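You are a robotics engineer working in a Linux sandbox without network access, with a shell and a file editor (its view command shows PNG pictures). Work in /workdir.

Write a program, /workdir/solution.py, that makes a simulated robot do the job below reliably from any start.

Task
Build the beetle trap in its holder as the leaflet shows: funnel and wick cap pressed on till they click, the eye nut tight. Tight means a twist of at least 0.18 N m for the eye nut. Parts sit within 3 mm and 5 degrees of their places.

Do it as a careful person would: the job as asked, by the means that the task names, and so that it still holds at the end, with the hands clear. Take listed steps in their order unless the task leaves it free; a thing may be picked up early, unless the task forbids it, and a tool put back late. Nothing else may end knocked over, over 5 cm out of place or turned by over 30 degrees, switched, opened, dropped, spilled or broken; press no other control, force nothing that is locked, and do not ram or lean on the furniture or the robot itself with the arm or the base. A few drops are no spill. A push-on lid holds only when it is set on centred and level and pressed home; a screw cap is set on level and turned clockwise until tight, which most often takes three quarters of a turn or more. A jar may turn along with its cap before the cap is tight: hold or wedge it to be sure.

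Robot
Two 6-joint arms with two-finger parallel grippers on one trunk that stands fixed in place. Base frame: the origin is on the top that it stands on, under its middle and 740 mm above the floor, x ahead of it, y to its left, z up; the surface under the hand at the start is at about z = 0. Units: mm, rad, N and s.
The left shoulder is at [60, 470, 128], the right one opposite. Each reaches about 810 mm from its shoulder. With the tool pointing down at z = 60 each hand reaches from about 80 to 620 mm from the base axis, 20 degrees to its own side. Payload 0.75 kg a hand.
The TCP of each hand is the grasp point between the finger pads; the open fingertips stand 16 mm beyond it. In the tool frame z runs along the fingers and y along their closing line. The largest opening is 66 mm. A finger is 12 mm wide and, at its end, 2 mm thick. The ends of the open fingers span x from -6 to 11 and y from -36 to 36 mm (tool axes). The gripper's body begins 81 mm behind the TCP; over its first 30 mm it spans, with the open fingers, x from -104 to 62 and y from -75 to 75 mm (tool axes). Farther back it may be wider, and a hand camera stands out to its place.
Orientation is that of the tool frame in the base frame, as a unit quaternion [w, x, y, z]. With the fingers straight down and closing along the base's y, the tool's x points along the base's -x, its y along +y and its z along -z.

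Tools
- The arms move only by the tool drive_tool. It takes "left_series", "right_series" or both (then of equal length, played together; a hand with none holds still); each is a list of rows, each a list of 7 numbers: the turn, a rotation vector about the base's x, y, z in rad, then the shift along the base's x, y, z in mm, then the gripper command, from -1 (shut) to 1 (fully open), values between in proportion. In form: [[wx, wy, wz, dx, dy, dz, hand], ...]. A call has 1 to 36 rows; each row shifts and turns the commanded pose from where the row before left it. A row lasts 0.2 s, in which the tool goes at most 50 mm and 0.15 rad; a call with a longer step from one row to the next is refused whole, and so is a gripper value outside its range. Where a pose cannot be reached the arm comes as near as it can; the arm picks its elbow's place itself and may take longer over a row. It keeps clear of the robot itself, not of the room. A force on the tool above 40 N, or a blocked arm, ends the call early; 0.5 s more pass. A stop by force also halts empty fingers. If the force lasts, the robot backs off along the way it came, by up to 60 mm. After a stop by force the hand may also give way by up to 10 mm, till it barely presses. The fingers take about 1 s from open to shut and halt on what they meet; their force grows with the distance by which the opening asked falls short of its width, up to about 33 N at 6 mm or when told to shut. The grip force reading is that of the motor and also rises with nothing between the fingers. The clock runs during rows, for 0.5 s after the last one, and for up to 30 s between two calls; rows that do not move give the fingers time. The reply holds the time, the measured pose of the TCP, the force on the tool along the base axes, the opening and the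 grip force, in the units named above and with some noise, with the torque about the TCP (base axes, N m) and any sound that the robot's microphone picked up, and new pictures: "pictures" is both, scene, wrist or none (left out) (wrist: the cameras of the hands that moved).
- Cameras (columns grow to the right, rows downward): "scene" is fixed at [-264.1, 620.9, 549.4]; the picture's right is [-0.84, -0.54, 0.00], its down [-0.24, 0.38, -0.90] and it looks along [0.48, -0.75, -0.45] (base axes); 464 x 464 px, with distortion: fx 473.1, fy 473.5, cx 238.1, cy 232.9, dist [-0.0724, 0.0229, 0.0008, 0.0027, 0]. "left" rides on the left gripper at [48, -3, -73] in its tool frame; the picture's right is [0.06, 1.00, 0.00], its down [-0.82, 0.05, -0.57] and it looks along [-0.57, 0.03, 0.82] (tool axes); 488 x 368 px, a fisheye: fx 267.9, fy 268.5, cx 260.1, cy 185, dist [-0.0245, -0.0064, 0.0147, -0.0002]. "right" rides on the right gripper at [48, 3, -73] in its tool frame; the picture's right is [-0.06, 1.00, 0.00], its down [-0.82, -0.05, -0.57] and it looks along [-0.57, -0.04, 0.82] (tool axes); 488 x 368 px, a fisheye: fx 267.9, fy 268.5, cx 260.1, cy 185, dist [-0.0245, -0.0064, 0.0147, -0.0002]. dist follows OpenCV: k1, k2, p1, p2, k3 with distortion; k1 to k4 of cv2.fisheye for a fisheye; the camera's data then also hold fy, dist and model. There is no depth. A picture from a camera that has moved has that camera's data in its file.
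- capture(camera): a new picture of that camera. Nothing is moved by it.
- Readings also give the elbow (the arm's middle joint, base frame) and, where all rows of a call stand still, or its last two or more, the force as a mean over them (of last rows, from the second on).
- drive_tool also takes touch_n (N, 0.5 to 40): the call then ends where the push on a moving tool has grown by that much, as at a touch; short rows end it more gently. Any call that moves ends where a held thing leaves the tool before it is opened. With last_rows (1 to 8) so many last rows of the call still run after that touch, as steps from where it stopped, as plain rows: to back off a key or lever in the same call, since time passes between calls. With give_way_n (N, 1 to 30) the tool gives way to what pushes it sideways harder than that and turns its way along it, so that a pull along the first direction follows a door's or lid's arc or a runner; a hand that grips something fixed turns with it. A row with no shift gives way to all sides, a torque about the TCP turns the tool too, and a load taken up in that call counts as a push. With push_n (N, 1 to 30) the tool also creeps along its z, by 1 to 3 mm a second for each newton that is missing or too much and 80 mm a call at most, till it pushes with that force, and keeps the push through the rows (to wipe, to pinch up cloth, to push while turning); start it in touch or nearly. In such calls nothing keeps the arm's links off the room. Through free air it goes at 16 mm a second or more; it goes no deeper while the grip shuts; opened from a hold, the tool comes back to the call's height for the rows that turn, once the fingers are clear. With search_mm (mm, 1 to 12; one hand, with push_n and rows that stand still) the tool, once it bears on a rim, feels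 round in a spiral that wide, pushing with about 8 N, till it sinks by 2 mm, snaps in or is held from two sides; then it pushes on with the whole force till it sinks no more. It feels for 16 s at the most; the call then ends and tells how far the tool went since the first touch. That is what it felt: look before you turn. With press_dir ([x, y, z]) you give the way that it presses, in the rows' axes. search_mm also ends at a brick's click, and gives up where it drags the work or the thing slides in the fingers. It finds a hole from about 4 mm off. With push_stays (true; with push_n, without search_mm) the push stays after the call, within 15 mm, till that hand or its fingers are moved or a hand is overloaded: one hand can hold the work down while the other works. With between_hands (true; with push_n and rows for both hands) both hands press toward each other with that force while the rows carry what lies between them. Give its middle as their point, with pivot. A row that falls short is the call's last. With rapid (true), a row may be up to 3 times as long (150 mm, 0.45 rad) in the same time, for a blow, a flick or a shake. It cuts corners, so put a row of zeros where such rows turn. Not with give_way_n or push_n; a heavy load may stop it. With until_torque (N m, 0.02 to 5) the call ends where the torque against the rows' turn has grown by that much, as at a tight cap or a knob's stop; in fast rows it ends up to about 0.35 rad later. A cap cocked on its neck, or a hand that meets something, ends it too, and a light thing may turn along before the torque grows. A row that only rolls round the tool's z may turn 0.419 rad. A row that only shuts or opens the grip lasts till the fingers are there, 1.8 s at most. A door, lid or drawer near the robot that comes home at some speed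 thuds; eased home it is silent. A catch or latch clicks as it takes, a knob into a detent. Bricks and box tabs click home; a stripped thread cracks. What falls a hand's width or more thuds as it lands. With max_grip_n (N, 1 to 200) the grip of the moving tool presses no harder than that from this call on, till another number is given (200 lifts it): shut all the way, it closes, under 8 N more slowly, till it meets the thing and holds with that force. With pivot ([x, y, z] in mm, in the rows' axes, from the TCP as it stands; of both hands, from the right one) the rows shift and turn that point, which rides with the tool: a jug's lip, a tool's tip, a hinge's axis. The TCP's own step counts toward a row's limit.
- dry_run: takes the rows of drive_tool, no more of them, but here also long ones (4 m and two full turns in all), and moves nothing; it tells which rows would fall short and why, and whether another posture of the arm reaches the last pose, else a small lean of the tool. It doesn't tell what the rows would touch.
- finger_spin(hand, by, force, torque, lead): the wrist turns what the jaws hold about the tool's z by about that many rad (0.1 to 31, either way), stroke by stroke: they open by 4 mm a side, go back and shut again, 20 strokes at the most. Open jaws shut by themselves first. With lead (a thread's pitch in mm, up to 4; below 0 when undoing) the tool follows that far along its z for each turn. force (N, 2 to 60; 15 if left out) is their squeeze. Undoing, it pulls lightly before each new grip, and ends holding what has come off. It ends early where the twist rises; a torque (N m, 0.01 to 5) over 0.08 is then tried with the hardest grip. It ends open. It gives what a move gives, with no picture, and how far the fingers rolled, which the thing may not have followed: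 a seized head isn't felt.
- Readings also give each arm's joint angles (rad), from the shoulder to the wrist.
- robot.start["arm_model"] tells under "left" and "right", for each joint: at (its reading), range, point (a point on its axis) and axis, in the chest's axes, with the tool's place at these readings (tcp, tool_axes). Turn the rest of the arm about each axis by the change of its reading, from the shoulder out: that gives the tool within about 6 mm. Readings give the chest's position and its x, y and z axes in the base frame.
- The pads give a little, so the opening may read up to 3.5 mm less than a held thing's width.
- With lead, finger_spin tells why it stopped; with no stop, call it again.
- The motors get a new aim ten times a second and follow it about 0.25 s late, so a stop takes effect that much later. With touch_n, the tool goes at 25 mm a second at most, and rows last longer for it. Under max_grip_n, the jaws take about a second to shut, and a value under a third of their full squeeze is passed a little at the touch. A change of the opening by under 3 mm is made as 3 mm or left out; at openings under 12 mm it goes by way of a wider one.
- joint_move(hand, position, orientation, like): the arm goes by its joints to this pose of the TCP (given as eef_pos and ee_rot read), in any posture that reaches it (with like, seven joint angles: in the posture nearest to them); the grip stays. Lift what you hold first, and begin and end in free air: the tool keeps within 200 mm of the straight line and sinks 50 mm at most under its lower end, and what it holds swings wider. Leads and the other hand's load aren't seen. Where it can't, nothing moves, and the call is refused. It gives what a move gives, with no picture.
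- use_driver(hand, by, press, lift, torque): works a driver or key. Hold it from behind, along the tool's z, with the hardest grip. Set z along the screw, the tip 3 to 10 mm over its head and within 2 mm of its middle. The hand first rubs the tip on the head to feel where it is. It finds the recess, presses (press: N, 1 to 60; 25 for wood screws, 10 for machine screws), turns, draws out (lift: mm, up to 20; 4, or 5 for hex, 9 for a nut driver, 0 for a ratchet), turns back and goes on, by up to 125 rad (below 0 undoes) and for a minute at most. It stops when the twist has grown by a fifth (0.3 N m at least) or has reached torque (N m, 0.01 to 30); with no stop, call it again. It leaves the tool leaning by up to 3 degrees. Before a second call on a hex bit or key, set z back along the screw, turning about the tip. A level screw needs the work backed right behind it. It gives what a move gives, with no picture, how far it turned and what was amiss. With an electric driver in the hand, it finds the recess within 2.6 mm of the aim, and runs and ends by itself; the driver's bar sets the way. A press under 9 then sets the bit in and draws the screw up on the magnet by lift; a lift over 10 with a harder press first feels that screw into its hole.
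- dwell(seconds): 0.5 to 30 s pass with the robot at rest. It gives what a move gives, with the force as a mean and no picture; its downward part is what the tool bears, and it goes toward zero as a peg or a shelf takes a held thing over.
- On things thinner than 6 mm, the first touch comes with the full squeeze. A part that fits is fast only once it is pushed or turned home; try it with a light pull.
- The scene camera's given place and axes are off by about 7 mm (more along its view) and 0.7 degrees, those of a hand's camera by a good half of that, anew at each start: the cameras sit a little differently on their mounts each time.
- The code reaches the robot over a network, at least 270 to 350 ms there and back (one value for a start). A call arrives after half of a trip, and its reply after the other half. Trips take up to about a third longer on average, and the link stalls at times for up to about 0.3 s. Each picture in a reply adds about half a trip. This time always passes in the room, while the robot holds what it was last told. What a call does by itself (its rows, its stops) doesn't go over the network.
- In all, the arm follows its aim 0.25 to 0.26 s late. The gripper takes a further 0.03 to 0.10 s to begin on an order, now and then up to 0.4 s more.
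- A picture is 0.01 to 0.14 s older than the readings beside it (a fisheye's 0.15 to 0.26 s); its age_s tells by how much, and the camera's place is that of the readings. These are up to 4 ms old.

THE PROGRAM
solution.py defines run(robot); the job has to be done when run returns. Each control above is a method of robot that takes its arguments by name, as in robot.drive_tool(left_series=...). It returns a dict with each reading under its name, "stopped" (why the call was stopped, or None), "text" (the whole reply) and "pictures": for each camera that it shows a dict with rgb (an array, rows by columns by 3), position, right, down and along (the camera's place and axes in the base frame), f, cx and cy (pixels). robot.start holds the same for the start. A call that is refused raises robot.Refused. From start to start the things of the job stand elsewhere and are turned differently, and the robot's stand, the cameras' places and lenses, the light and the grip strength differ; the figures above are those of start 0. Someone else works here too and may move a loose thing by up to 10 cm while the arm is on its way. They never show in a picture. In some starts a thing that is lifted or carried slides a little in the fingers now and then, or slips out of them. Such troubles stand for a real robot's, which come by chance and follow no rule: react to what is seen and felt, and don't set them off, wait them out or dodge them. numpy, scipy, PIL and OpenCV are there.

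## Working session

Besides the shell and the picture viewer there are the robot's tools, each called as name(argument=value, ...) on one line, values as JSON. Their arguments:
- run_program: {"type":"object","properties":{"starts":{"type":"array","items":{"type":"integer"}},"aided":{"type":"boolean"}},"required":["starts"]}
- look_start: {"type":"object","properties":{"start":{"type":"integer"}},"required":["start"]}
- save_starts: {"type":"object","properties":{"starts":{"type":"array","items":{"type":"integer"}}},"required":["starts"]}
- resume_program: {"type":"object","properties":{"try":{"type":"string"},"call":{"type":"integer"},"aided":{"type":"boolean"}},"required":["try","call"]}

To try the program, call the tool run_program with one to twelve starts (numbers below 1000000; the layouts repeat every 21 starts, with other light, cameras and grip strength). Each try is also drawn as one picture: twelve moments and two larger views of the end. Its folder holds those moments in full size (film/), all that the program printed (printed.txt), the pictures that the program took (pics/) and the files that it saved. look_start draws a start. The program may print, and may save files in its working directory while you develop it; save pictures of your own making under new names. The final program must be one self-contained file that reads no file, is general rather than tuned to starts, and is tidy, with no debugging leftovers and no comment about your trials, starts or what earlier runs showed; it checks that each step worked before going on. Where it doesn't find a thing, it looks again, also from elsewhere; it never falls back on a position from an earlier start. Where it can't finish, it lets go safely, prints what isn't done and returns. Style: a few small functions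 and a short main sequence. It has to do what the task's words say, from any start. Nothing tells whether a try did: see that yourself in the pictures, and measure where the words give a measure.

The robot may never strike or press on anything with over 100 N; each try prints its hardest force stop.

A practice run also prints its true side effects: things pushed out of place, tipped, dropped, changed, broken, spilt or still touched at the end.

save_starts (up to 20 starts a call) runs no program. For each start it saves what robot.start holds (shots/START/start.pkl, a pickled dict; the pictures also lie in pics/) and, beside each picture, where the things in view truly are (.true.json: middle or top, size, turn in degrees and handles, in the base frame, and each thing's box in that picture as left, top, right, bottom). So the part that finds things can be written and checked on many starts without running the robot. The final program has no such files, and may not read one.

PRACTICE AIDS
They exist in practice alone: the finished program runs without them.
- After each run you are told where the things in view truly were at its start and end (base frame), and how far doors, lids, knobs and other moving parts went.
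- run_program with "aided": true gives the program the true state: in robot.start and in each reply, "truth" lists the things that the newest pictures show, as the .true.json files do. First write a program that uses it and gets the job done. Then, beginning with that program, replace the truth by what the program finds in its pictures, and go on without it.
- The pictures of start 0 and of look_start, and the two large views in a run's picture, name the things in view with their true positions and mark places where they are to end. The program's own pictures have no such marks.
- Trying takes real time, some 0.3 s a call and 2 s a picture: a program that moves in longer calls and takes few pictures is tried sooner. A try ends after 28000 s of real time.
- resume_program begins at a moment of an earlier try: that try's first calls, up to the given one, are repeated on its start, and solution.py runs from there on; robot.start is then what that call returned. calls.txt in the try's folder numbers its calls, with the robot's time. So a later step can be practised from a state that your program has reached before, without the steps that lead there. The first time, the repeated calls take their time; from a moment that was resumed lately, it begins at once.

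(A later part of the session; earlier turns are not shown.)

```bash
cd /workdir; cat src/82_nut.py src/90_main.py
```

```text
class NutJoint(Joint):
    """The nut is set on the stud from the side, and then turned from above by its eye, half a turn at a time."""
    THREAD, TORQUE, EYE = 3.5, .33, 6.2

    @property
    def height(self):
        return np.clip(self.offset[2, 3], -self.THREAD, 0)

    def stand(self, above=0.):
        """A posture with a finger on either side of the eye, leaning no more than the reach demands."""
        point = carry(self.base.pose @ self.seat, (0, 0, 42 + self.height + above))
        out = unit((point - self.arm.shoulder) * [1, 1, 0])
        for lean in np.arange(0, .6, .01):
            tools = [frame(way * self.part.pose[:3, 0], lean * out - Z_AXIS, point) for way in (1, -1)]
            q = min(map(self.arm.joints_at, tools), key=lambda q: abs(q[5] + 1.15) + abs(q[5] - self.arm.goal[5]) / 10)
            if ease(q) > 3:
                return q
        raise Trouble("the nut is out of reach from above")

    def find_eye(self):
        """Measure from the own hand how the nut is turned, and how far it has come down."""
        view, built = self.arm.look(), self.built()
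        self.part.pose = self.base.pose @ self.seat @ frame(self.offset[:3, 0], Z_AXIS, (0, 0, self.height))
        slacks = [loose([self.part], .2, .7, .3, 26), loose([self.base, self.part], 1.5, 1, .5, 1)]
        result = fit(slacks, [view], known(self.arm.things), 5, .45)
        if min(result.support.values()) < .25:
            raise Trouble("the nut does not show on the stud")
        adopt(result)
        self.rebuild(built)
        DBG("eye", gap(shift(), self.offset))

    def come_down(self):
        park(self.arm.other)
        self.arm.fingers = 1.
        travel(self.arm, self.stand(42))
        for above in (28, 14, 2):
            self.arm.move(self.arm.tool_at(self.stand(above)))
        self.find_eye()

    def go_up(self):
        for above in (10, 25, 45):
            self.arm.move(self.arm.tool_at(self.stand(above)))

    def grip(self):
        self.arm.settle(self.stand())
        self.arm.set_fingers(0., max_grip_n=200)
        DBG("grip", self.arm.width, gap(self.arm.tool_at(self.stand()), self.arm.pose), self.arm.reply[self.arm.side + "_torque"][2], self.arm.reply[self.arm.side + "_wrist_force"])
        return holds(self.arm, self.EYE)

    def release(self):
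        """Open wide only at the right height: a fingertip that rests on the nut's body would drag the trap over."""
        arm = self.arm
        arm.set_fingers(arm.width + 12)
        arm.settle(np.r_[self.stand()[:5], arm.goal[5]])
        arm.set_fingers(OPEN)
        arm.play(swing(arm.goal, self.stand()), moving=False)

    def twist(self, angle, stride):
        """Roll the hand clockwise; tells if the twist ended that."""
        arm, start = self.arm, self.arm.joints[5]
        rolls = np.arange(stride / 2, angle, stride)
        arm.play([arm.goal + np.eye(6)[5] * roll for roll in rolls], until_torque=self.TORQUE)
        turned = arm.joints[5] - start
        DBG("twist", turned / DEG, gap(arm.tool_at(self.stand()), arm.pose)[:3], arm.reply[arm.side + "_torque"][2], arm.reply[arm.side + "_wrist_force"], arm.width)
        self.part.pose = self.part.pose @ turn([0, 0, -turned]) @ shift(z=-turned / 2 / np.pi)
        return "torque" in arm.stop

    def stroke(self):
        """Grip the eye, turn it, let go and roll back; tells if it is tight, which takes two stops by the twist."""
        tight = self.grip() and self.twist(min(np.pi, 1.7 - self.arm.goal[5]), .09) and self.twist(.6, .03)
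        self.release()
        self.find_eye()
        return tight

    def finish(self, arms):
        self.arm = min(arms, key=lambda arm: np.linalg.norm(arm.shoulder - self.part.middle))
        self.come_down()
        tight = any(self.stroke() for _ in range(20))
        self.go_up()
        if not (tight and self.check() and self.height < -1.5):
            raise Trouble("the nut is not tight")

    def press_funnel(self):
        """A funnel that has popped off its catch is pressed home again by the nut's eye."""
        arm = self.arm
        self.come_down()
        held, tool, arm.clicked = self.grip(), arm.pose, False
        for force in self.FORCES if held else ():
            arm.popped = arm.other.popped = False
            if not arm.push(tool, -force * Z_AXIS, self.part.middle) or arm.clicked:
                break
        DBG("pressed again", arm.clicked, gap(tool, arm.pose), arm.reply[arm.side + "_wrist_force"])
        arm.relax()
        self.release()
        self.go_up()
        if arm.popped or arm.other.popped:
            raise Trouble("the funnel is off its catch")


# ---------------------------------------------------------------- the job

def set_up(robot):
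    things = [*fixtures(), *make_parts(), Thing("holder", HOLDER, "brown"), Thing("rack", RACK, "brown"),
              Thing("leaflet", LEAFLET, "pale")]
    arms = left, right = Arm(robot, "left", things), Arm(robot, "right", things)
    left.other, right.other = right, left
    return arms, things


def leaflet_steps(things):
    holder, jar, strainer, funnel, roof, nut, vial, cap = (
        named(things, name) for name in "holder jar strainer funnel roof nut vial cap".split())
    spins = [about(Z_AXIS, angle) for angle in range(0, 360, 30)]
    return [Joint(jar, holder, [shift(z=8) @ Q for Q in QUARTERS], 28),
            Joint(strainer, jar, [shift(z=3) @ Q for Q in QUARTERS], 65),
            Joint(funnel, jar, [shift(z=66.5) @ Q for Q in QUARTERS], 8.5, clicks=True),
            *[FinJoint(named(things, f"fin {k}"), funnel, [Q @ shift(39, 0, 42.5)], 10, (-10, 0, 60))
              for k, Q in enumerate(QUARTERS, 1)],
            RoofJoint(roof, funnel, [shift(z=160.5) @ about(Z_AXIS, -90)], 31.5),
            NutJoint(nut, roof, [shift(z=27.5) @ spin for spin in spins], 10),
            Joint(vial, roof, [shift(30, -30, -28.5) @ spin for spin in spins], 41),
            Joint(cap, vial, [shift(z=50.5) @ spin for spin in spins], 10, clicks=True)]


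@contextlib.contextmanager
def imagined(steps):
    """The parts as they will be after these steps."""
    poses = {step.part: step.part.pose for step in steps}
    for step in steps:
        step.part.pose = step.base.pose @ step.seats[0]
    yield
    for part, pose in poses.items():
        part.pose = pose


def make_room(arms, steps):
    """Move parts aside that lie where the trap is to stand, or that it would keep the hands from."""
    site = steps[0].base.pose[:2, 3]
    for k, step in enumerate(steps):
        part = step.part
        if k and part.stands and part.pose is not None and np.linalg.norm(part.middle[:2] - site) < 260:
            with imagined(steps[:k]):
                later, ways = Planner(arms, part), step.ways
            on_site = np.linalg.norm(part.middle[:2] - site) < 70
            if on_site or not (later.best(part.pose, ways) or later.over_table(ways)):
                shift_over_table(arms, part, Planner(arms, part).over_table(ways, later))


def recover(arms, steps, new_grip):
    """After a trouble: get the hands clear, set down what needs a new grip, and find what was lost."""
    for arm in arms:
        withdraw(arm)
        if new_grip and arm.load and arm.load.stands:
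            put_down(arms, arm.load)
    for step in steps:
        if step.part.lost:
            step.locate(arms)


def persist(arms, steps, action, tries=8):
    for attempt in range(1, tries + 1):
        try:
            if attempt > 1 or any(step.part.lost for step in steps):
                recover(arms, steps, attempt % 2)
            return action()
        except Trouble as trouble:
            DBG("TROUBLE", trouble)
            print(f"{trouble}{'; trying again' * (attempt < tries)}")
    raise Trouble("giving up")


def catch_up(arms, steps):
    """Do those of the steps that are not done, or no longer are; for a fin, the roof has to be laid aside."""
    roof = named(arms[0].things, "roof")
    for step in steps:
        if step.done:
            continue
        if step.part.shape is FIN and roof.bottom > 100:
            roof.joined = False
            shift_over_table(arms, roof, Planner(arms, roof).over_table(None))
        step.make(arms)
        CHECKPOINT(arms, step.part.name.replace(" ", ""))


def assemble(arms, steps):
    nut_step = next(step for step in steps if step.part.shape is NUT)
    for count in range(1, len(steps) + 1):
        persist(arms, steps, functools.partial(catch_up, arms, steps[:count]))
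        if nut_step.done and any(arm.popped for arm in arms):
            persist(arms, steps, nut_step.press_funnel)


def build(arms, things, steps):
    views = first_survey(arms)
    calibrate(arms, views)
    find_all(views, things)
    KEEP(views, arms)
    persist(arms, steps, lambda: find_site(arms, things))
    CHECKPOINT(arms, "found")
    with contextlib.suppress(Trouble):
        persist(arms, steps, lambda: make_room(arms, steps), 6)
    assemble(arms, steps)


def run(robot):
    arms, things = set_up(robot)
    steps = leaflet_steps(things)
    try:
        build(arms, things, steps)
    except Exception as error:
        DBG(traceback.format_exc())
        print(f"Stopped: {error}")
    for arm in arms:
        with contextlib.suppress(Trouble):
            if arm.load:
                empty_hand(arms, arm)
            withdraw(arm)
            park(arm)
    missing = [step.part.name for step in steps if not step.done]
    print("Not fitted: " + ", ".join(missing) if missing else "The trap is built.")
```

```bash
cd /workdir; cat src/80_joining.py; ls runs/077_start225; wc -l runs/077_start225/calls.txt
```

```text
# ---------------------------------------------------------------- joining parts

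class Joint:
    """A part and its seats on the base. Offsets are poses of the part in its seat's axes.

    entry: the height at which the two first meet; mouth: where that is on the base; clicks: it has a catch.
    """
    FORCES = 10, 21, 28, 34
    MISSES = [(0, 0, 0), (0, 0, 0), (1, 1, 2), (-1, -1, -2), (1, -1, -3), (-1, 1, 3)]

    def __init__(self, part, base, seats, entry, mouth=None, clicks=False):
        self.part, self.base, self.seats, self.entry, self.clicks = part, base, seats, entry, clicks
        self.seat, self.mouth = seats[0], mouth or (0, 0, entry)
        self.arm, self.seen, self.finished = None, None, False

    @property
    def done(self):
        return self.finished and self.part.joined

    @property
    def way(self):
        return [shift(z=self.entry + 13), shift(z=self.entry / 2), shift()]

    @property
    def ways(self):
        return [[self.base.pose @ seat @ offset for offset in self.way] for seat in self.seats]

    @property
    def offset(self):
        return inv(self.base.pose @ self.seat) @ self.part.pose

    @property
    def trap(self):
        return [thing for thing in self.arm.things if thing.joined]

    def hunches(self, things):
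        """Where a lost part is most likely to be, but for on the table."""
        last = self.part.last_pose
        if last is None:
            return []
        seat = self.base.pose @ self.seat
        return [seat, last] if np.linalg.norm((last - seat)[:2, 3]) < 25 else [last]

    def built(self):
        return {thing: inv(self.base.pose) @ thing.pose for thing in self.trap if thing is not self.part}

    def rebuild(self, built):
        """Let all that is joined follow the base to its corrected pose."""
        for thing, pose in built.items():
            thing.pose = self.base.pose @ pose

    def tool_at(self, offset):
        return self.base.pose @ self.seat @ offset @ inv(self.arm.hold)

    def sits(self, within=2.5):
        """Whether the part is neither too high, aside nor askew; the seat itself keeps it from being too low."""
        x, y, z = carry(self.offset, self.part.shape.middle) - self.part.shape.middle
        askew = apart(shift(), self.offset)[1] if self.part.shape is FIN else tilt_of(self.offset)
        return max(np.hypot(x, y) - .5, z) < within and askew < 4

    def base_slacks(self, *riders):
        """The fins hide the funnel's post, so they stand in for it."""
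        fins = [thing for thing in self.trap if thing.shape is FIN and self.base.shape is FUNNEL]
        return [loose([self.base, *fins, *riders], 1.5, 1, .25 if self.base.shape is HOLDER else .6, 1),
                *[Slack([fin], fin.pose, (1, .3, .3), (.3, .5, .5)) for fin in fins]]

    def swept(self):
        """The part and the arm that holds it, at the places that they are yet to pass."""
        tools = [self.tool_at(offset) for offset in self.way]
        tools += [tools[-1] @ shift(z=-back) for back in (30, 65)]
        return [*[Thing("part", self.part.shape, pose=tool @ self.arm.hold) for tool in tools[:-2]],
                *[link for tool in tools for link in self.arm.body(self.arm.joints_at(tool))]]

    def measure(self, slacks, own, count):
        """Fit part and base to the own hand's picture and to some from the other hand."""
        arm, others, built = self.arm, known(self.arm.things) + self.arm.body(), self.built()
        target, avoid = carry(self.base.pose @ self.seat, self.mouth), self.swept() if arm.load else ()
        self.seen = fit(slacks, [own, *observe(arm.other, target, slacks, others, count, [own], avoid)], others, 7)
        if min(self.seen.support[self.part], self.seen.support[self.base]) < .25:
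            return False
        adopt(self.seen)
        self.rebuild(built)
        DBG("measured", self.part.name, gap(shift(), self.offset))
        return True

    def sight(self, count):
        """Measure how the held part lies to the base; tells if both were seen."""
        arm, part, own = self.arm, self.part, self.arm.look()
        shown = self.measure([*in_hand(arm), *self.base_slacks(), Slack([part, own], arm.pose, 2, .5)], own, count)
        arm.carry(part, inv(arm.pose) @ part.pose)
        return shown

    def check(self):
        """Measure if the part that was let go sits as it should."""
        for count in (1, 3):
            slacks = [loose([self.part], 1.5, 1.5, 1, 1.5), spinning(self.part), *self.base_slacks(self.part)]
            if self.measure(slacks, self.arm.look(), count) and self.sits():
                return True
        return False

    def count_fins(self):
        """A fin that the last measurement should have shown, but did not, has to be found and fitted again."""
        for thing, sought in self.seen.sought.items():
            if thing.shape is FIN and thing.joined and sought * (.4 - self.seen.support[thing]) > 12:
                thing.joined = False
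                raise Lost(thing, "has left its seat")

    def follow(self, offsets, lag=4.5):
        """Go through these offsets, as long as nothing holds the part up by more than the lag."""
        for offset in offsets:
            free = self.arm.move(self.tool_at(offset), 3.) and np.hypot(*(self.offset - offset)[:2, 3]) < 8
            DBG("follow", offset[:3, 3], gap(offset, self.offset))
            if not free or offset[2, 3] < min(self.offset[2, 3] - lag, self.entry):
                self.arm.relax()
                return False
        return True

    def lower(self, x, y, yaw):
        miss = shift(x, y) @ about(Z_AXIS, yaw)
        heights = [self.entry + 9, self.entry + 6, self.entry + 3, max(self.entry - 7, 2)]
        return (self.follow([shift(z=height) @ miss for height in heights])
                and self.follow([shift(z=height) for height in np.arange(self.entry - 17, 2, -10)], 8.))

    def press(self):
        """Press the part home, if need be till it clicks; tells if it got there."""
        arm, down = self.arm, -self.base.pose[:3, 2]
        for force in self.FORCES if self.clicks else (4,):
            free = arm.push(self.tool_at(shift()), force * down, self.part.pose[:3, 3])
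            height = self.offset[2, 3]
            DBG("press", force, gap(shift(), self.offset), arm.reply[arm.side + "_wrist_force"])
            if arm.clicked and not arm.popped or not free or height > 5:
                break
        arm.relax()
        DBG("relaxed", gap(shift(), self.offset), arm.reply[arm.side + "_wrist_force"])
        return arm.clicked if self.clicks else height < max(2.5, self.entry / 10)

    def back_off(self):
        """Draw the part straight up from where it is, till it is clear of the base."""
        tool = self.arm.pose
        for height in np.arange(10, self.way[0][2, 3] - self.offset[2, 3] + 5, 10):
            self.arm.move(shift(z=height) @ tool, 4.)

    def bring(self, arms):
        move = fetch(arms, self.part, self.ways)
        self.arm, self.seat = move.arm, inv(self.base.pose) @ move.way[-1]
        travel(self.arm, self.arm.joints_at(self.tool_at(shift(z=10) @ self.way[0])))

    def insert(self):
        self.arm.clicked = False
        for miss in self.MISSES:
            self.arm.move(self.tool_at(self.way[0]), 6.)
            if not self.sight(2):
                raise Trouble(f"the {self.part.name} does not show as it should in the hand")
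            if self.lower(*miss) and self.press() or self.sight(1) and self.sits(4) and self.press():
                return
            self.back_off()
        raise Trouble(f"the {self.part.name} does not go in")

    def place(self, arms):
        self.bring(arms)
        self.insert()
        let_go(self.arm)
        self.arm.move(self.arm.pose @ shift(z=-35))
        if not (self.check() or self.clicks):
            raise Trouble(f"the {self.part.name} does not sit as it should")
        self.part.joined = True
        self.count_fins()

    def finish(self, arms):
        """The seats are all alike, so the part counts as sitting in the first."""
        self.part.pose = self.base.pose @ self.seats[0]

    def locate(self, arms):
        if self.part.pose is None:
            find_again(arms, self.part, self.hunches(arms[0].things))

    def make(self, arms):
        self.locate(arms)
        if not self.part.joined:
            self.place(arms)
        self.finish(arms)
        self.finished = True


class FinJoint(Joint):
    """A fin goes into the post's groove with its lower corner first, and then down into the rim's fork."""

    @staticmethod
    def tipped(x, y, z):
        return shift(x - 33, y, z) @ about(Y_AXIS, 2.5) @ shift(33)

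    @property
    def way(self):
        return [self.tipped(15, 0, 40), shift(1, 0, 25), shift()]

    def hunches(self, things):
        slots = [named(things, "rack").pose @ shift(0, y, 8) for y in SLOTS]
        fins = [thing for thing in known(things) if thing.shape is FIN]
        return super().hunches(things) + [slot for slot in slots if all(apart(slot, f.pose)[0] > 20 for f in fins)]

    def lower(self, x, y, yaw):
        if not self.follow([self.tipped(out, y, 38) for out in (11.5, 9.5, 7.5)]):
            return False
        zigzag = [(5, 0, 37), (4, 1.2, 35), (3, -1.2, 33), (2, 1.8, 31), (1.5, -1.8, 29), (1.5, 0, 27)]
        self.arm.play([self.arm.joints_at(self.tool_at(self.tipped(*step))) for step in np.repeat(zigzag, 2, 0)])
        swung = shift(-33) @ about(Z_AXIS, yaw) @ shift(33)
        return self.follow([shift(.5, 0, 18) @ swung, shift(z=13) @ swung, shift(z=9.5) @ swung, shift(z=1) @ swung])


class RoofJoint(Joint):
    """The roof's square hole takes the stud first; the stud then shows in it, and tells where the post is."""

    def find_stud(self):
        view, roof = self.arm.look(), self.part
        seen = refine([loose([roof], 1, 1, 1, 1)], [view], self.arm.body(), (4, 3, 2, 2), (.01, .01)).poses[roof]
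        tip = carry(seen @ inv(roof.pose) @ self.base.pose, (0, 0, 198))
        away = unit((tip - view.pose[:3, 3]) * [1, 1, 0])
        rim = np.array([carry(about(Z_AXIS, angle), away) for angle in range(-105, 106, 15)])
        steps = np.mgrid[-4:4.1:.2, -4:4.1:.2, 0:1].reshape(3, -1).T
        inner, outer = (sample(view.likeness("red"), view.pixels(tip + steps[:, None] + rim * radius)).mean(1)
                        for radius in (2.5, 3.5))
        DBG("stud", steps[(outer - inner).argmax()], (outer - inner).max(), gap(shift(), self.offset))
        if (outer - inner).max() > .6:
            for thing in self.trap:
                thing.pose = shift(*steps[(outer - inner).argmax()]) @ thing.pose

    def lower(self, x, y, yaw):
        self.count_fins()
        if not self.follow([shift(x, y, height) for height in (40.5, 37.5, 34.5, 24.5)]):
            return False
        for twist in (0, 0, 2, -2, 4, -4):
            self.follow([shift(z=height) @ about(Z_AXIS, twist) for height in (20.5, 16.5)])
            self.find_stud()
            if self.follow([shift(z=height) @ about(Z_AXIS, twist) for height in (16, 5)]):
                return True
        return False
calls.txt
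film
film.png
pics
printed.txt
solution.py
779 runs/077_start225/calls.txt
```

```bash
cd /workdir; sed -n 1,5p runs/077_start225/calls.txt | cut -c1-300; ls runs/077_start225/pics/*.png | xargs -n1 basename | sed 's/.png//' | tr '\n' ' '; cat dev/mont.py
```

```text
1 3.5 s drive_tool
2 4.7 s drive_tool
3 8.2 s drive_tool
4 12.1 s drive_tool
5 12.3 s capture
000_left 000_right 000_scene 006_left 009_left 011_left 014_left 016_left 019_left 023_left 026_left 028_left 031_left 035_left 038_right 040_right 043_right 045_right 048_right 050_right 054_right 056_right 060_right 064_right 066_right 069_right 071_right 074_right 078_right 088_right 098_right 108_right 111_left 114_left 127_right 129_left 134_right 144_right 148_left 150_left 166_right 169_left 174_right 183_right 187_left 190_left 203_right 205_left 210_left 221_right 234_right 236_left 239_left 254_right 256_left 260_left 269_left 272_right 274_right 288_left 292_right 296_left 306_right 318_right 321_left 323_left 337_right 339_left 343_left 355_right 367_right 369_left 371_left 381_right 383_left 387_right 389_left 392_left 407_right 409_left 413_right 424_right 426_left 429_left 436_right 444_right 446_left 452_left 461_left 463_right 466_right 471_left 473_right 476_left 478_right 481_right 486_left 488_right 491_left 493_right 496_right 499_left 501_right 503_left 505_right 507_right 514_left 516_right 519_left 521_right 524_right 530_left 532_right 535_left 537_right 539_right 545_left 547_right 550_right 557_left 559_right 565_left 567_right 568_left 570_right 573_right 576_right 581_right 584_left 586_left 588_left 590_left 594_left 596_left 598_left 601_right 603_right 606_right 608_right 611_right 613_right 615_right 618_left 621_left 623_left 626_right 628_right 630_right 635_left 637_left 639_left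 641_left 645_left 647_left 649_left 652_right 654_right 657_right 659_right 662_right 664_right 666_right 669_left 671_left 675_right 677_right 679_right 684_left 686_left 688_left 690_left 693_left 695_left 697_left 701_right 703_right 706_right 708_right 711_right 713_right 715_right 718_left 720_left 722_left 726_right 728_right 730_right 733_right 748_left 750_left 752_left 754_left 757_left 759_left 761_left 764_right 766_right 769_right 771_right 775_right 777_right 779_right 782_left 785_left 788_right 790_right 795_left 797_left 799_left 801_left 805_left 807_left 809_left 812_right 814_right 817_right 819_right 822_right 824_right 826_right 829_left 832_left 835_right 837_right 839_right import sys,cv2,numpy as np
def mont(files,out,cols=3,rot=False,scale=1,label=True):
    ims=[]
    for f in files:
        im=cv2.imread(f) if isinstance(f,str) else f.copy()
        if rot: im=np.ascontiguousarray(im[::-1,::-1])
        if scale!=1: im=cv2.resize(im,None,fx=scale,fy=scale,interpolation=cv2.INTER_CUBIC)
        if label and isinstance(f,str): cv2.putText(im,f.split('/')[-1][:-4],(3,14),0,0.5,(0,255,255),1)
        ims.append(im)
    h=max(i.shape[0] for i in ims);w=max(i.shape[1] for i in ims)
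    ims=[cv2.copyMakeBorder(i,0,h-i.shape[0],0,w-i.shape[1],0) for i in ims]
    while len(ims)%cols: ims.append(np.zeros_like(ims[0]))
    cv2.imwrite(out,np.vstack([np.hstack(ims[i:i+cols]) for i in range(0,len(ims),cols)]))
if __name__=='__main__':
    a=sys.argv[1:];mont(a[4:],a[0],int(a[1]),a[2]=='1',float(a[3]))
```

```bash
cd /workdir; P=runs/077_start225/pics; python dev/mont.py /tmp/m.png 4 1 0.9 $(for n in 108_right 111_left 114_left 127_right 129_left 134_right 436_right 444_right 446_left 452_left 461_left 463_right 466_right 471_left 473_right 476_left; do echo $P/$n.png; done)
```

```text
(no output)
```

View /tmp/m.png

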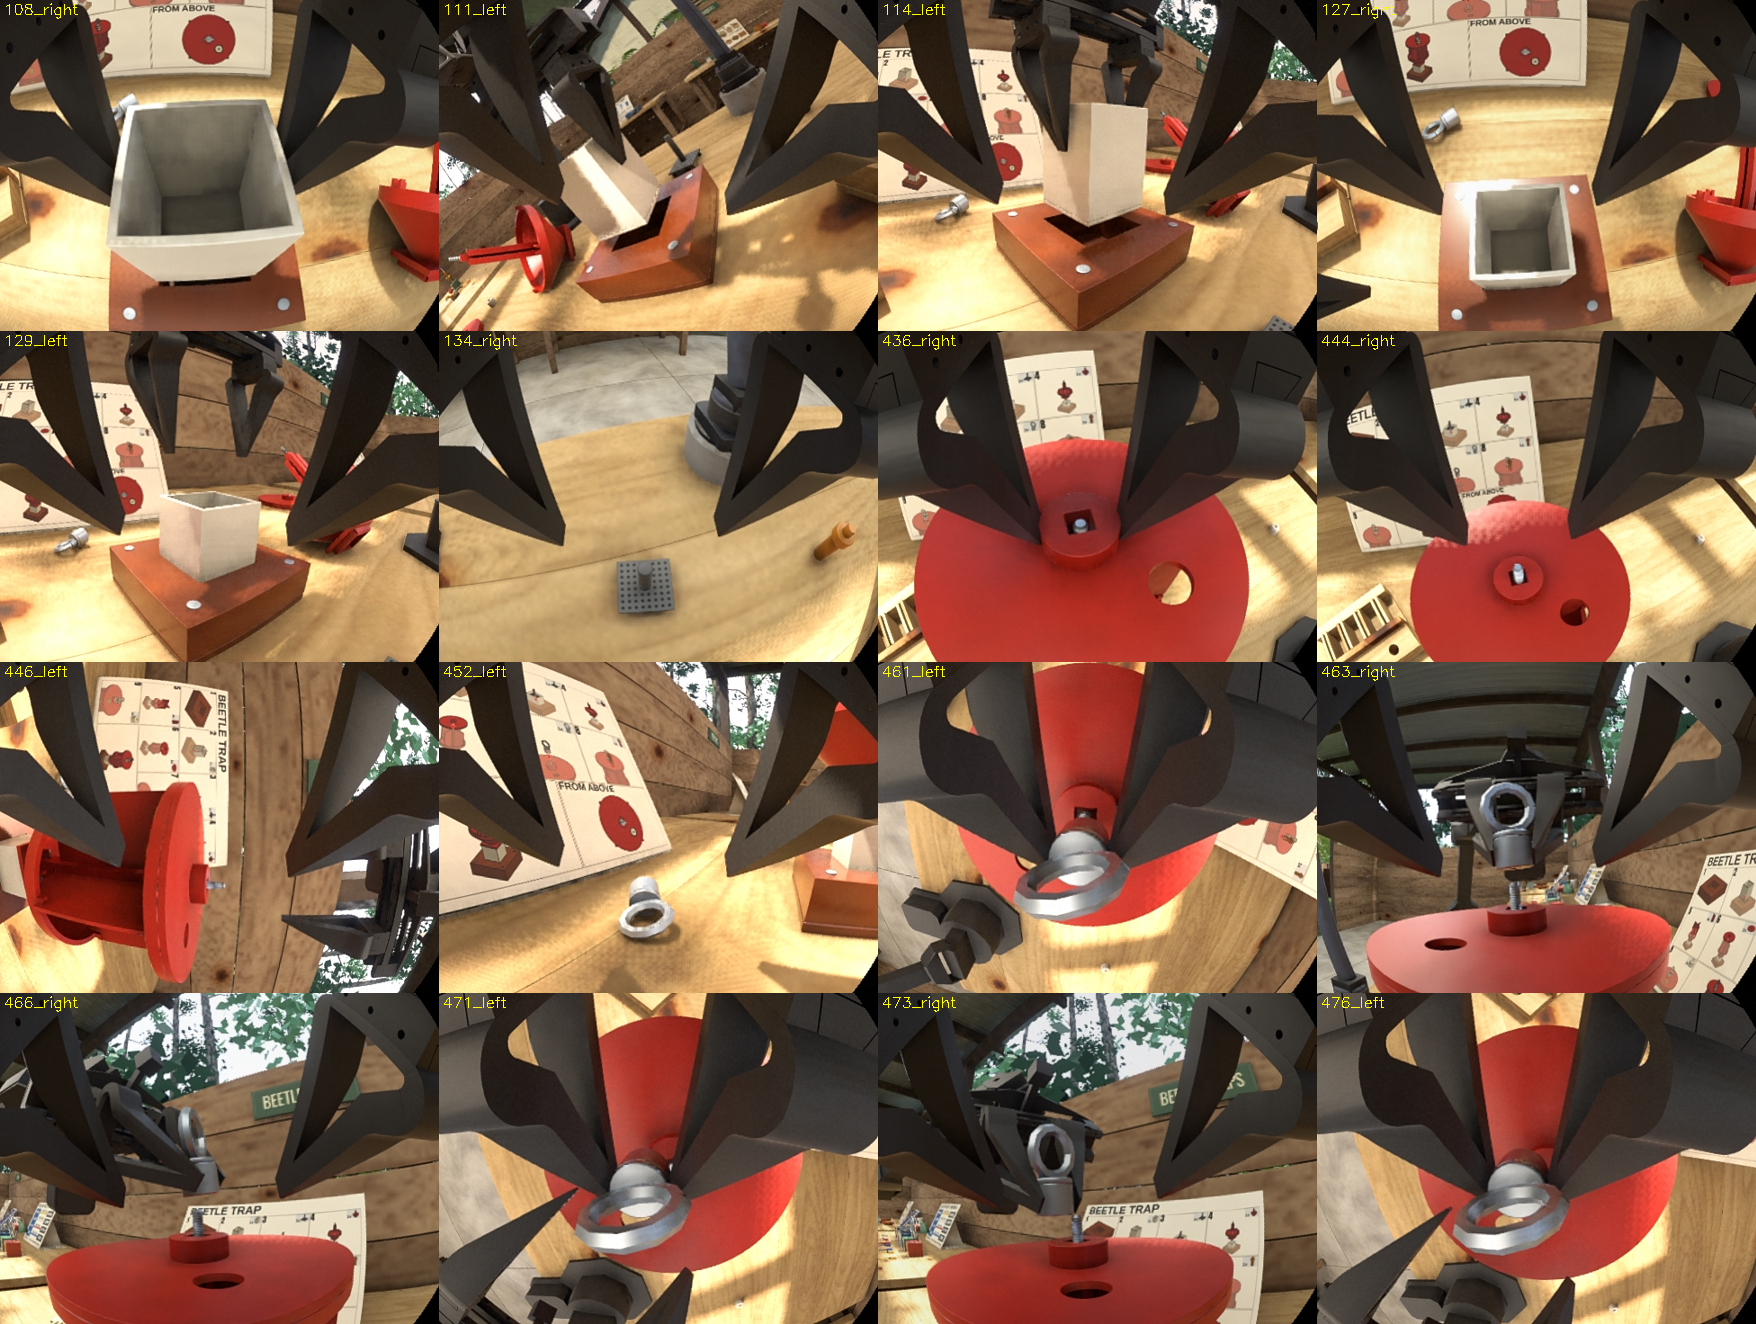

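```bash
cd /workdir; P=runs/077_start225/pics; python dev/mont.py /tmp/m.png 5 1 0.75 $(for n in 478_right 481_right 486_left 488_right 491_left 493_right 496_right 499_left 501_right 503_left 505_right 507_right 514_left 516_right 519_left 521_right 524_right 530_left 532_right 535_left 537_right 539_right 545_left 547_right 550_right 557_left 559_right 565_left 567_right 568_left; do echo $P/$n.png; done)
```

```text
(no output)
```

View /tmp/m.png

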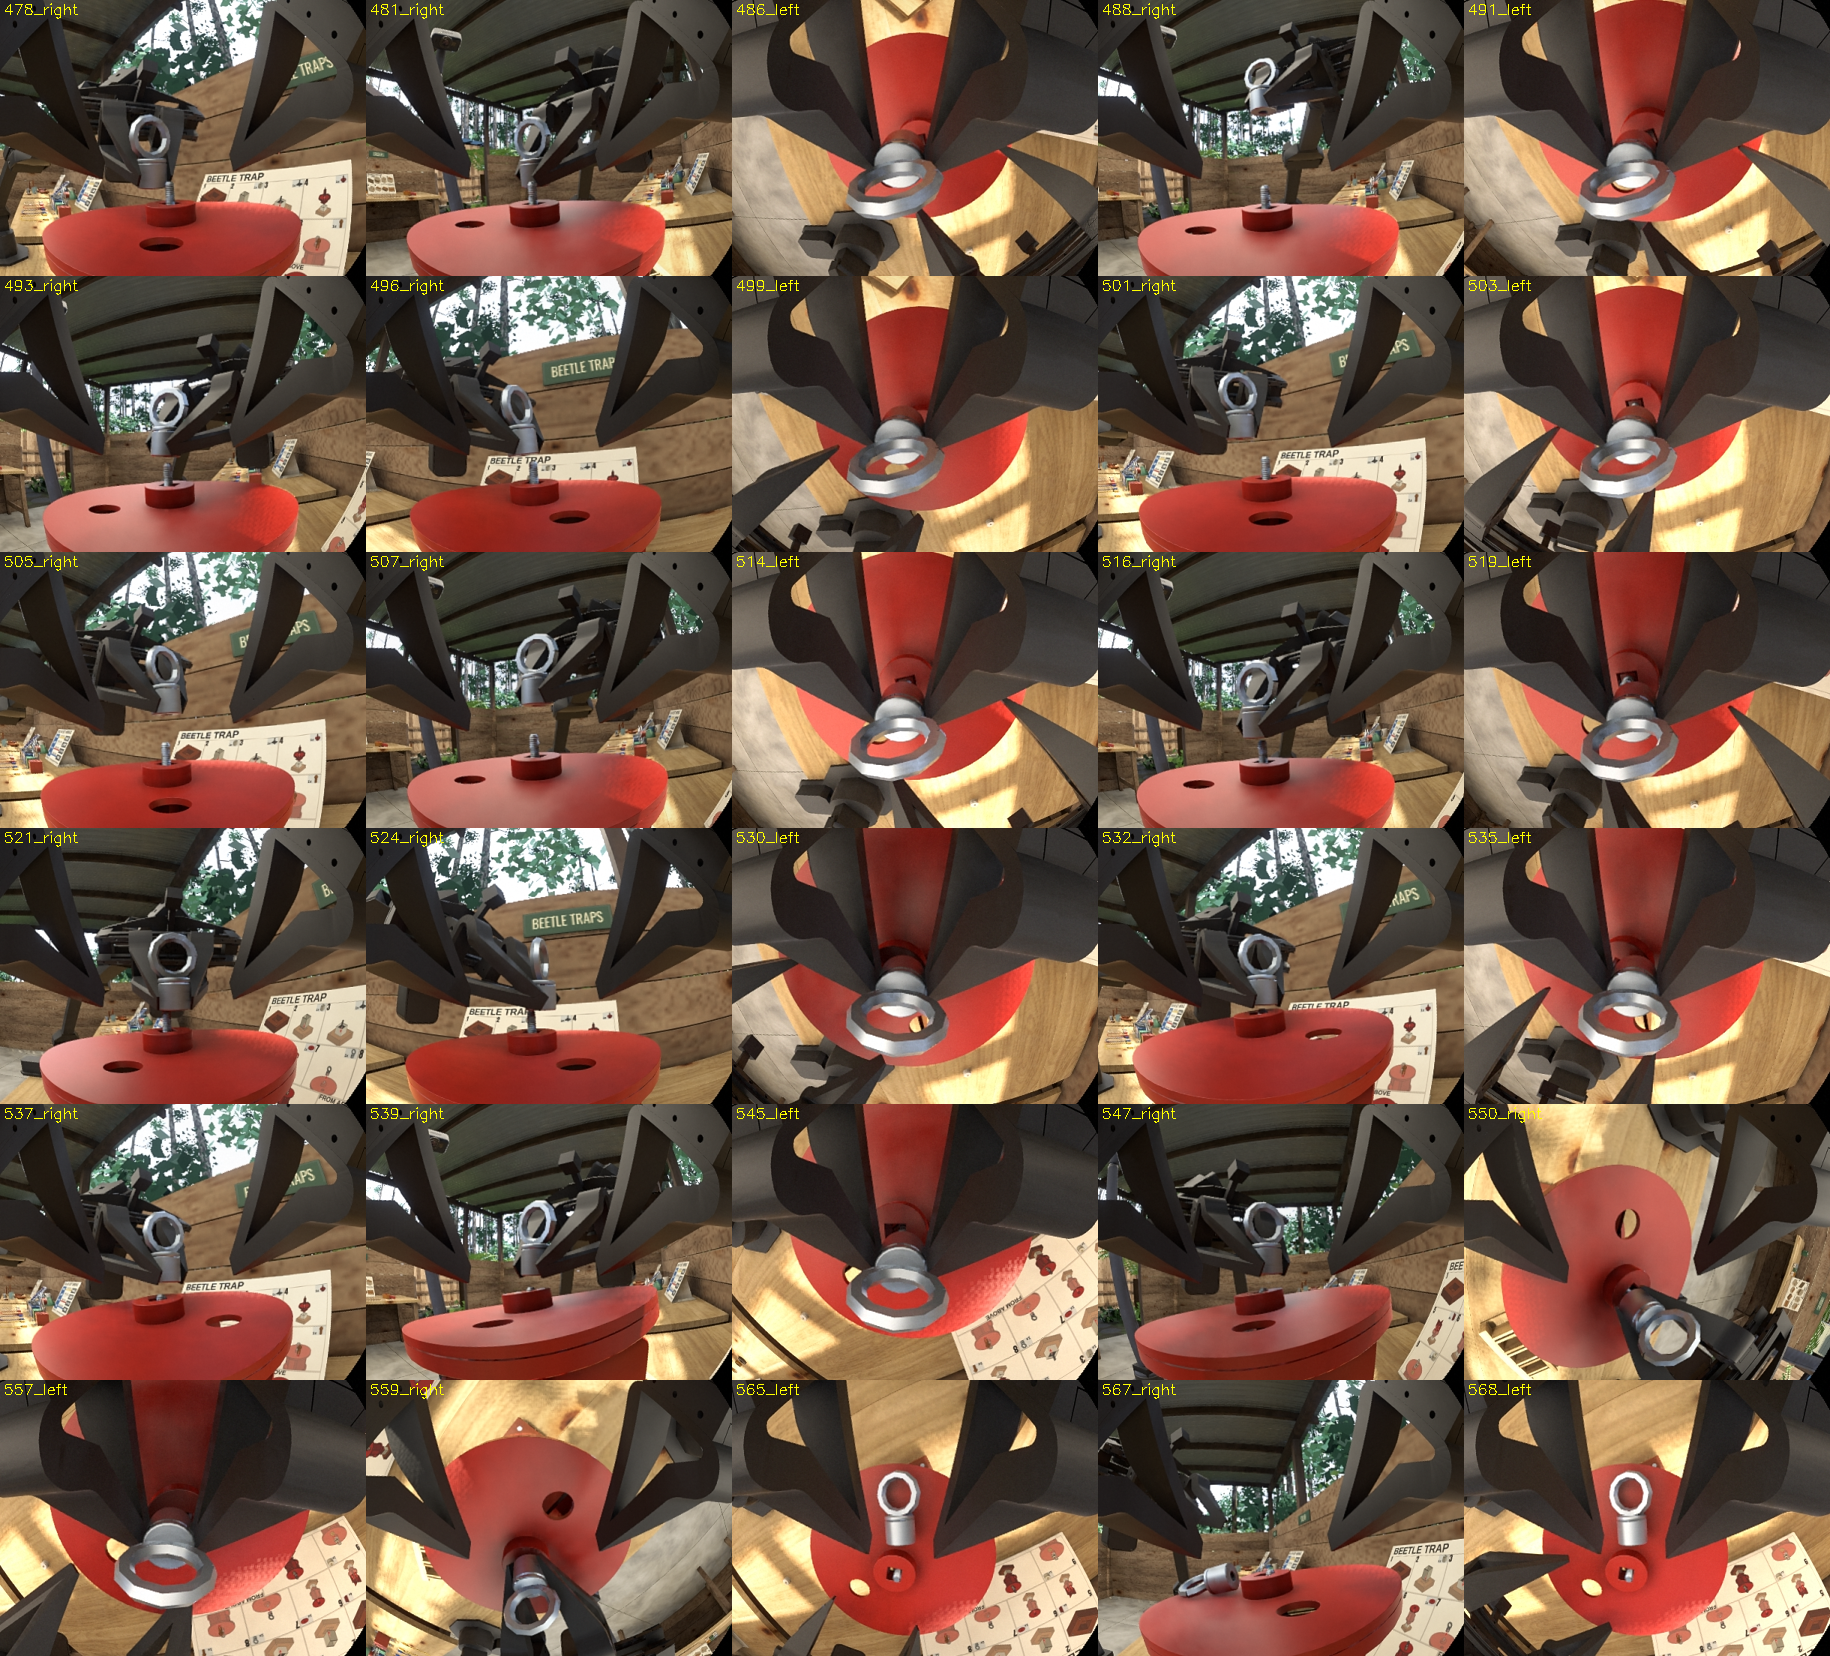

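```bash
cd /workdir; cat src/50_fitting.py; cat dev/u1.py; ls shots | tr '\n' ' ' | cut -c1-600
```

```text
# ---------------------------------------------------------------- fitting shapes to pictures

GLOSSY = "brown"


class Thing:
    """Something on the table, or a piece of the robot.

    sure: the merit that proves a find; joined: it is part of the trap by now; slot: where it is in the rack;
    twin: a thing that it may be taken for.
    """

    def __init__(self, name, shape, colour=None, pose=None, sure=.45):
        self.name, self.shape, self.colour, self.pose, self.sure = name, shape, colour, pose, sure
        self.joined, self.last_pose, self.slot, self.twin = False, None, None, None

    @property
    def middle(self):
        return carry(self.pose, self.shape.middle)

    @property
    def bottom(self):
        return carry(self.pose, self.shape.points)[:, 2].min()

    @property
    def lost(self):
        return self.pose is None and self.last_pose is not None

    def hides(self, eye, points):
        local = inv(self.pose)
        return self.shape.hides(carry(local, eye), carry(local, points))


def sample(image, uv):
    return cv2.remap(image, uv.astype(np.float32), None, cv2.INTER_LINEAR, borderMode=cv2.BORDER_REPLICATE)


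def seen_edges(view, thing, others):
    """The thing's edge samples in plain sight: points, pixels, outward normals there, and shares."""
    eye, shape, R = view.pose[:3, 3], thing.shape, thing.pose[:3, :3]
    k = shape.outline(carry(inv(thing.pose), eye))
    points = carry(thing.pose, shape.points[k])
    free = view.shows(view.pixels(points)) & (np.linalg.norm(points - eye, axis=1) > 45)
    for other in others:
        if other is not thing and free.any():
            free[free] = ~other.hides(eye, points[free])
    k, points = k[free], points[free]
    uv = view.pixels(points)
    normals = unit(view.pixels(points + .1 * shape.tangents[k] @ R.T) - uv)[:, ::-1] * [1, -1]
    outward = view.pixels(points + .1 * shape.sides[k].sum(1) @ R.T) - uv
    return points, uv, normals * np.where((normals * outward).sum(1) < 0, -1, 1)[:, None], shape.share[k]


def find_edges(view, colour, uv, normals, reach):
    """Offset of the likeliest edge along each normal, and how clear it is."""
    s = np.arange(-reach - 1, reach + 1.1, .5)
    across = uv[:, None] + normals[:, None] * s[:, None]
    along = (normals[:, ::-1] * [1, -1])[:, None]
    profile = sum(sample(view.tones(), across + along * a) for a in (-1, 0, 1)) / 3
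    slope = np.linalg.norm(profile[:, 2:] - profile[:, :-2], axis=2)
    before, here, after = slope[:, :-2], slope[:, 1:-1], slope[:, 2:]
    within = across[:, 2:-2] - 1.7 * normals[:, None]
    inside = colour == GLOSSY or np.maximum(sample(view.likeness(colour), within),
                                            .6 * sample(view.bleached(colour), within))
    clear = np.clip((here - .12) / .45, 0, 1) * (here >= before) * (here >= after) * (.25 + .75 * inside)
    best = np.arange(len(uv)), (clear * np.exp(-1.4 * (s[2:-2] / reach) ** 2)).argmax(1)
    fine = .25 * (before - after)[best] / np.minimum((before + after - 2 * here)[best], -1e-6)
    return s[2:-2][best[1]] + np.clip(fine, -.5, .5), clear[best]


class Slack:
    """How far things and views may be off together: mm along and degrees about the axes of a pose."""

    def __init__(self, members, axes, shifts, turns):
        self.members, self.axes = members, axes
        self.sizes = np.r_[np.broadcast_to(shifts, 3), np.broadcast_to(turns, 3) * DEG]

    def slopes(self, points, directions):
        """How far the points go along the directions for each of the six ways to be off."""
        R = self.axes[:3, :3]
        return np.c_[directions @ R, np.cross(points - self.axes[:3, 3], directions) @ R] * self.sizes

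    def apply(self, step):
        for member in self.members:
            member.pose = self.axes @ nudge(shift(), step * self.sizes) @ inv(self.axes) @ member.pose


def loose(things, across, up, tilt, yaw):
    return Slack(things, shift(*things[0].middle), (across, across, up), (tilt, tilt, yaw))


def things_in(slacks):
    return list(dict.fromkeys(m for slack in slacks for m in slack.members if isinstance(m, Thing)))


def edges_of(view, slacks, others):
    """For each thing that has slack: its edges in the view, and how they shift as the slack is used."""
    things = things_in(slacks)
    for thing in things:
        points, uv, normals, share = seen_edges(view, thing, dict.fromkeys([*things, *others, *view.hands]))
        if len(points):
            g = np.array([((view.pixels(points + .01 * d) - uv) * normals).sum(1) * 100 for d in np.eye(3)]).T
            J = [((thing in s.members) - (view in s.members)) * s.slopes(points, g) for s in slacks]
            yield thing, uv, normals, share, np.hstack(J)


Fit = collections.namedtuple("Fit", "score support sought poses")


def refine(slacks, views, others, reaches, view_slack=(.4, .1), guess=()):
    """Where the things' edges lie on the pictures' edges, setting out from a guess at the slack's use.

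    support is the share of each thing's sought edges that was found; the score also counts the slack that was used.
    """
    things = things_in(slacks)
    homes = {member: member.pose for member in [*things, *views]}
    slacks = slacks + [Slack([view], view.pose, *view_slack) for view in views]
    used = np.r_[guess, np.zeros(6 * len(slacks) - len(guess))]
    for reach in reaches:
        use_slack(homes, slacks, used)
        blocks, counts = [], {thing: np.array([0., 5.]) for thing in things}
        for view in views:
            for thing, uv, normals, share, J in edges_of(view, slacks, others):
                offsets, clear = find_edges(view, thing.colour, uv, normals, reach)
                blocks.append((offsets, clear * share, J))
                counts[thing] += (clear * share) @ np.exp(-offsets ** 2 / 1.5), share.sum()
        if not blocks:
            break
        offsets, weights, J = (np.concatenate(column) for column in zip(*blocks))
        step = np.zeros(len(used))
        for width in np.array([1, .7, .5, .35, .3]) * reach:
            weighted = J.T * (weights / (1 + ((offsets - J @ step) / width) ** 2) ** 2)
            step = np.linalg.solve(weighted @ J + np.eye(len(used)), weighted @ offsets - used)
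        used = used + step
    use_slack(homes, slacks, used)
    result = Fit(sum(.4 * (found - .3 * sought) for found, sought in counts.values()) - used @ used / 2,
                 {thing: found / sought for thing, (found, sought) in counts.items()},
                 {thing: sought for thing, (_, sought) in counts.items()}, {member: member.pose for member in homes})
    use_slack(homes, [], [])
    return result


def use_slack(homes, slacks, used):
    for member, home in homes.items():
        member.pose = home
    for slack, own in zip(slacks, np.reshape(used, (-1, 6))):
        slack.apply(own)


def guesses(slacks, views, tries):
    """Ways for the first thing to be off, ever farther: at random, and step by step where it swings freely."""
    first = things_in(slacks)[0]
    sizes = np.concatenate([s.sizes * (first in s.members and not set(views) & set(s.members)) for s in slacks])
    swings = np.eye(len(sizes))[(np.arange(len(sizes)) % 6 > 2) & (sizes > 5 * DEG)]
    for attempt in range(tries):
        guess = (sizes > 0) * RANDOM.normal(size=len(sizes)) * min(.4 * attempt, 3)
        yield guess
        yield from .3 * guess + np.r_[swings, -swings] * .8 * (attempt + 1)


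def fit(slacks, views, others, tries=4, enough=.62, view_slack=(1.2, .25)):
    """The best of several refinements, the first of them from where the things are thought to be."""
    best = refine(slacks, views, others, (4, 3, 3, 2, 2), view_slack)
    for guess in guesses(slacks, views, tries):
        trial = refine(slacks, views, others, (12, 9, 7, 5, 4, 3, 2, 2), view_slack, guess)
        best = max(best, trial, key=lambda f: f.score)
        if best.support[things_in(slacks)[0]] > enough:
            break
    return best


def adopt(result):
    for thing in result.support:
        thing.pose = result.poses[thing]
"""first survey of an unaided run, from its pics"""
import lib,json,re
from lib import *
def pic(f):
    p={k:(np.array(v) if isinstance(v,list) else v) for k,v in json.load(open(f[:-4]+'.json')).items()}
    p['rgb']=np.ascontiguousarray(cv2.imread(f)[...,::-1]);return p
def load_run(run,n=25):
    s=run.split('start')[1];D=f'/workdir/runs/{run}/pics/'
    st=dict(pickle.load(open('/workdir/data/s0/start.pkl','rb')))
    f=[x for x in (f'/workdir/runs/{run}/start.pkl',f'/workdir/shots/{s}/start.pkl') if os.path.exists(x)][0]
    arms,things=set_up(FakeRobot(pickle.load(open(f,'rb'))))
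    fs=[f for f in sorted(glob.glob(D+'*.png')) if '/000_' not in f][:n]
    views=[]
    for f in fs:
        a=arms['right' in f]
        a.other.read=links(a.other.shoulder,PARKED if a.side=='left' else np.array(SURVEY['left'][-1])*DEG)[3]
        views.append(View(a,pic(f),a.other.body()))
    c=f'/workdir/data/cal_{run}.pkl'
    if not os.path.exists(c):
        calibrate(arms,views);pickle.dump(([a.errors for a in arms],[v.pose for v in views]),open(c,'wb'))
    else:
        E,P=pickle.load(open(c,'rb'))
        for a,e in zip(arms,E):a.errors=e;learn_looks(a,[v for v in views if v.arm is a])
        for v,p in zip(views,P):v.pose=p
    return arms,things,views
if __name__=='__main__':
  for run in sys.argv[1:]:
    arms,things,views=load_run(run)
    log=[];lib.DBG=lambda *a:log.append('%s %02d'%(a[1][:4],100*a[2]))
    find_all(views,things)
    print(run,[a.wood for a in arms],*log,'|',*[t.name+'?' for t in things if t.pose is None],flush=True)
    lib.DBG=lambda *a:None
    sel=[views[k] for k in (2,6,8,11,13,14)]
    mont([x for v in sel for x in (v.rgb[...,::-1],np.uint8(255*np.dstack([v.likeness('pale')]*3)))],'/workdir/m.png',4,True,.7)
0 1 10 100 1000 1001 1002 1003 1004 1005 1006 1007 1008 1009 101 1010 1011 1012 1013 1014 1015 1016 1017 1018 1019 102 1020 1021 1022 1023 1024 1025 1026 1027 1028 1029 103 1030 1031 1032 1033 1034 1035 1036 1037 1038 1039 104 1040 1041 1042 1043 1044 1045 1046 1047 1048 1049 105 1050 1051 1052 1053 1054 1055 1056 1057 1058 1059 106 1060 1061 1062 1063 1064 1065 1066 1067 1068 1069 107 1070 1071 1072 1073 1074 1075 1076 1077 1078 1079 108 1080 1081 1082 1083 1084 1085 1086 1087 1088 1089 109 1090 1091 1092 1093 1094 1095 1096 1097 1098 1099 11 110 111 112 113 114 115 116 117 118 119 12 120 121
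```

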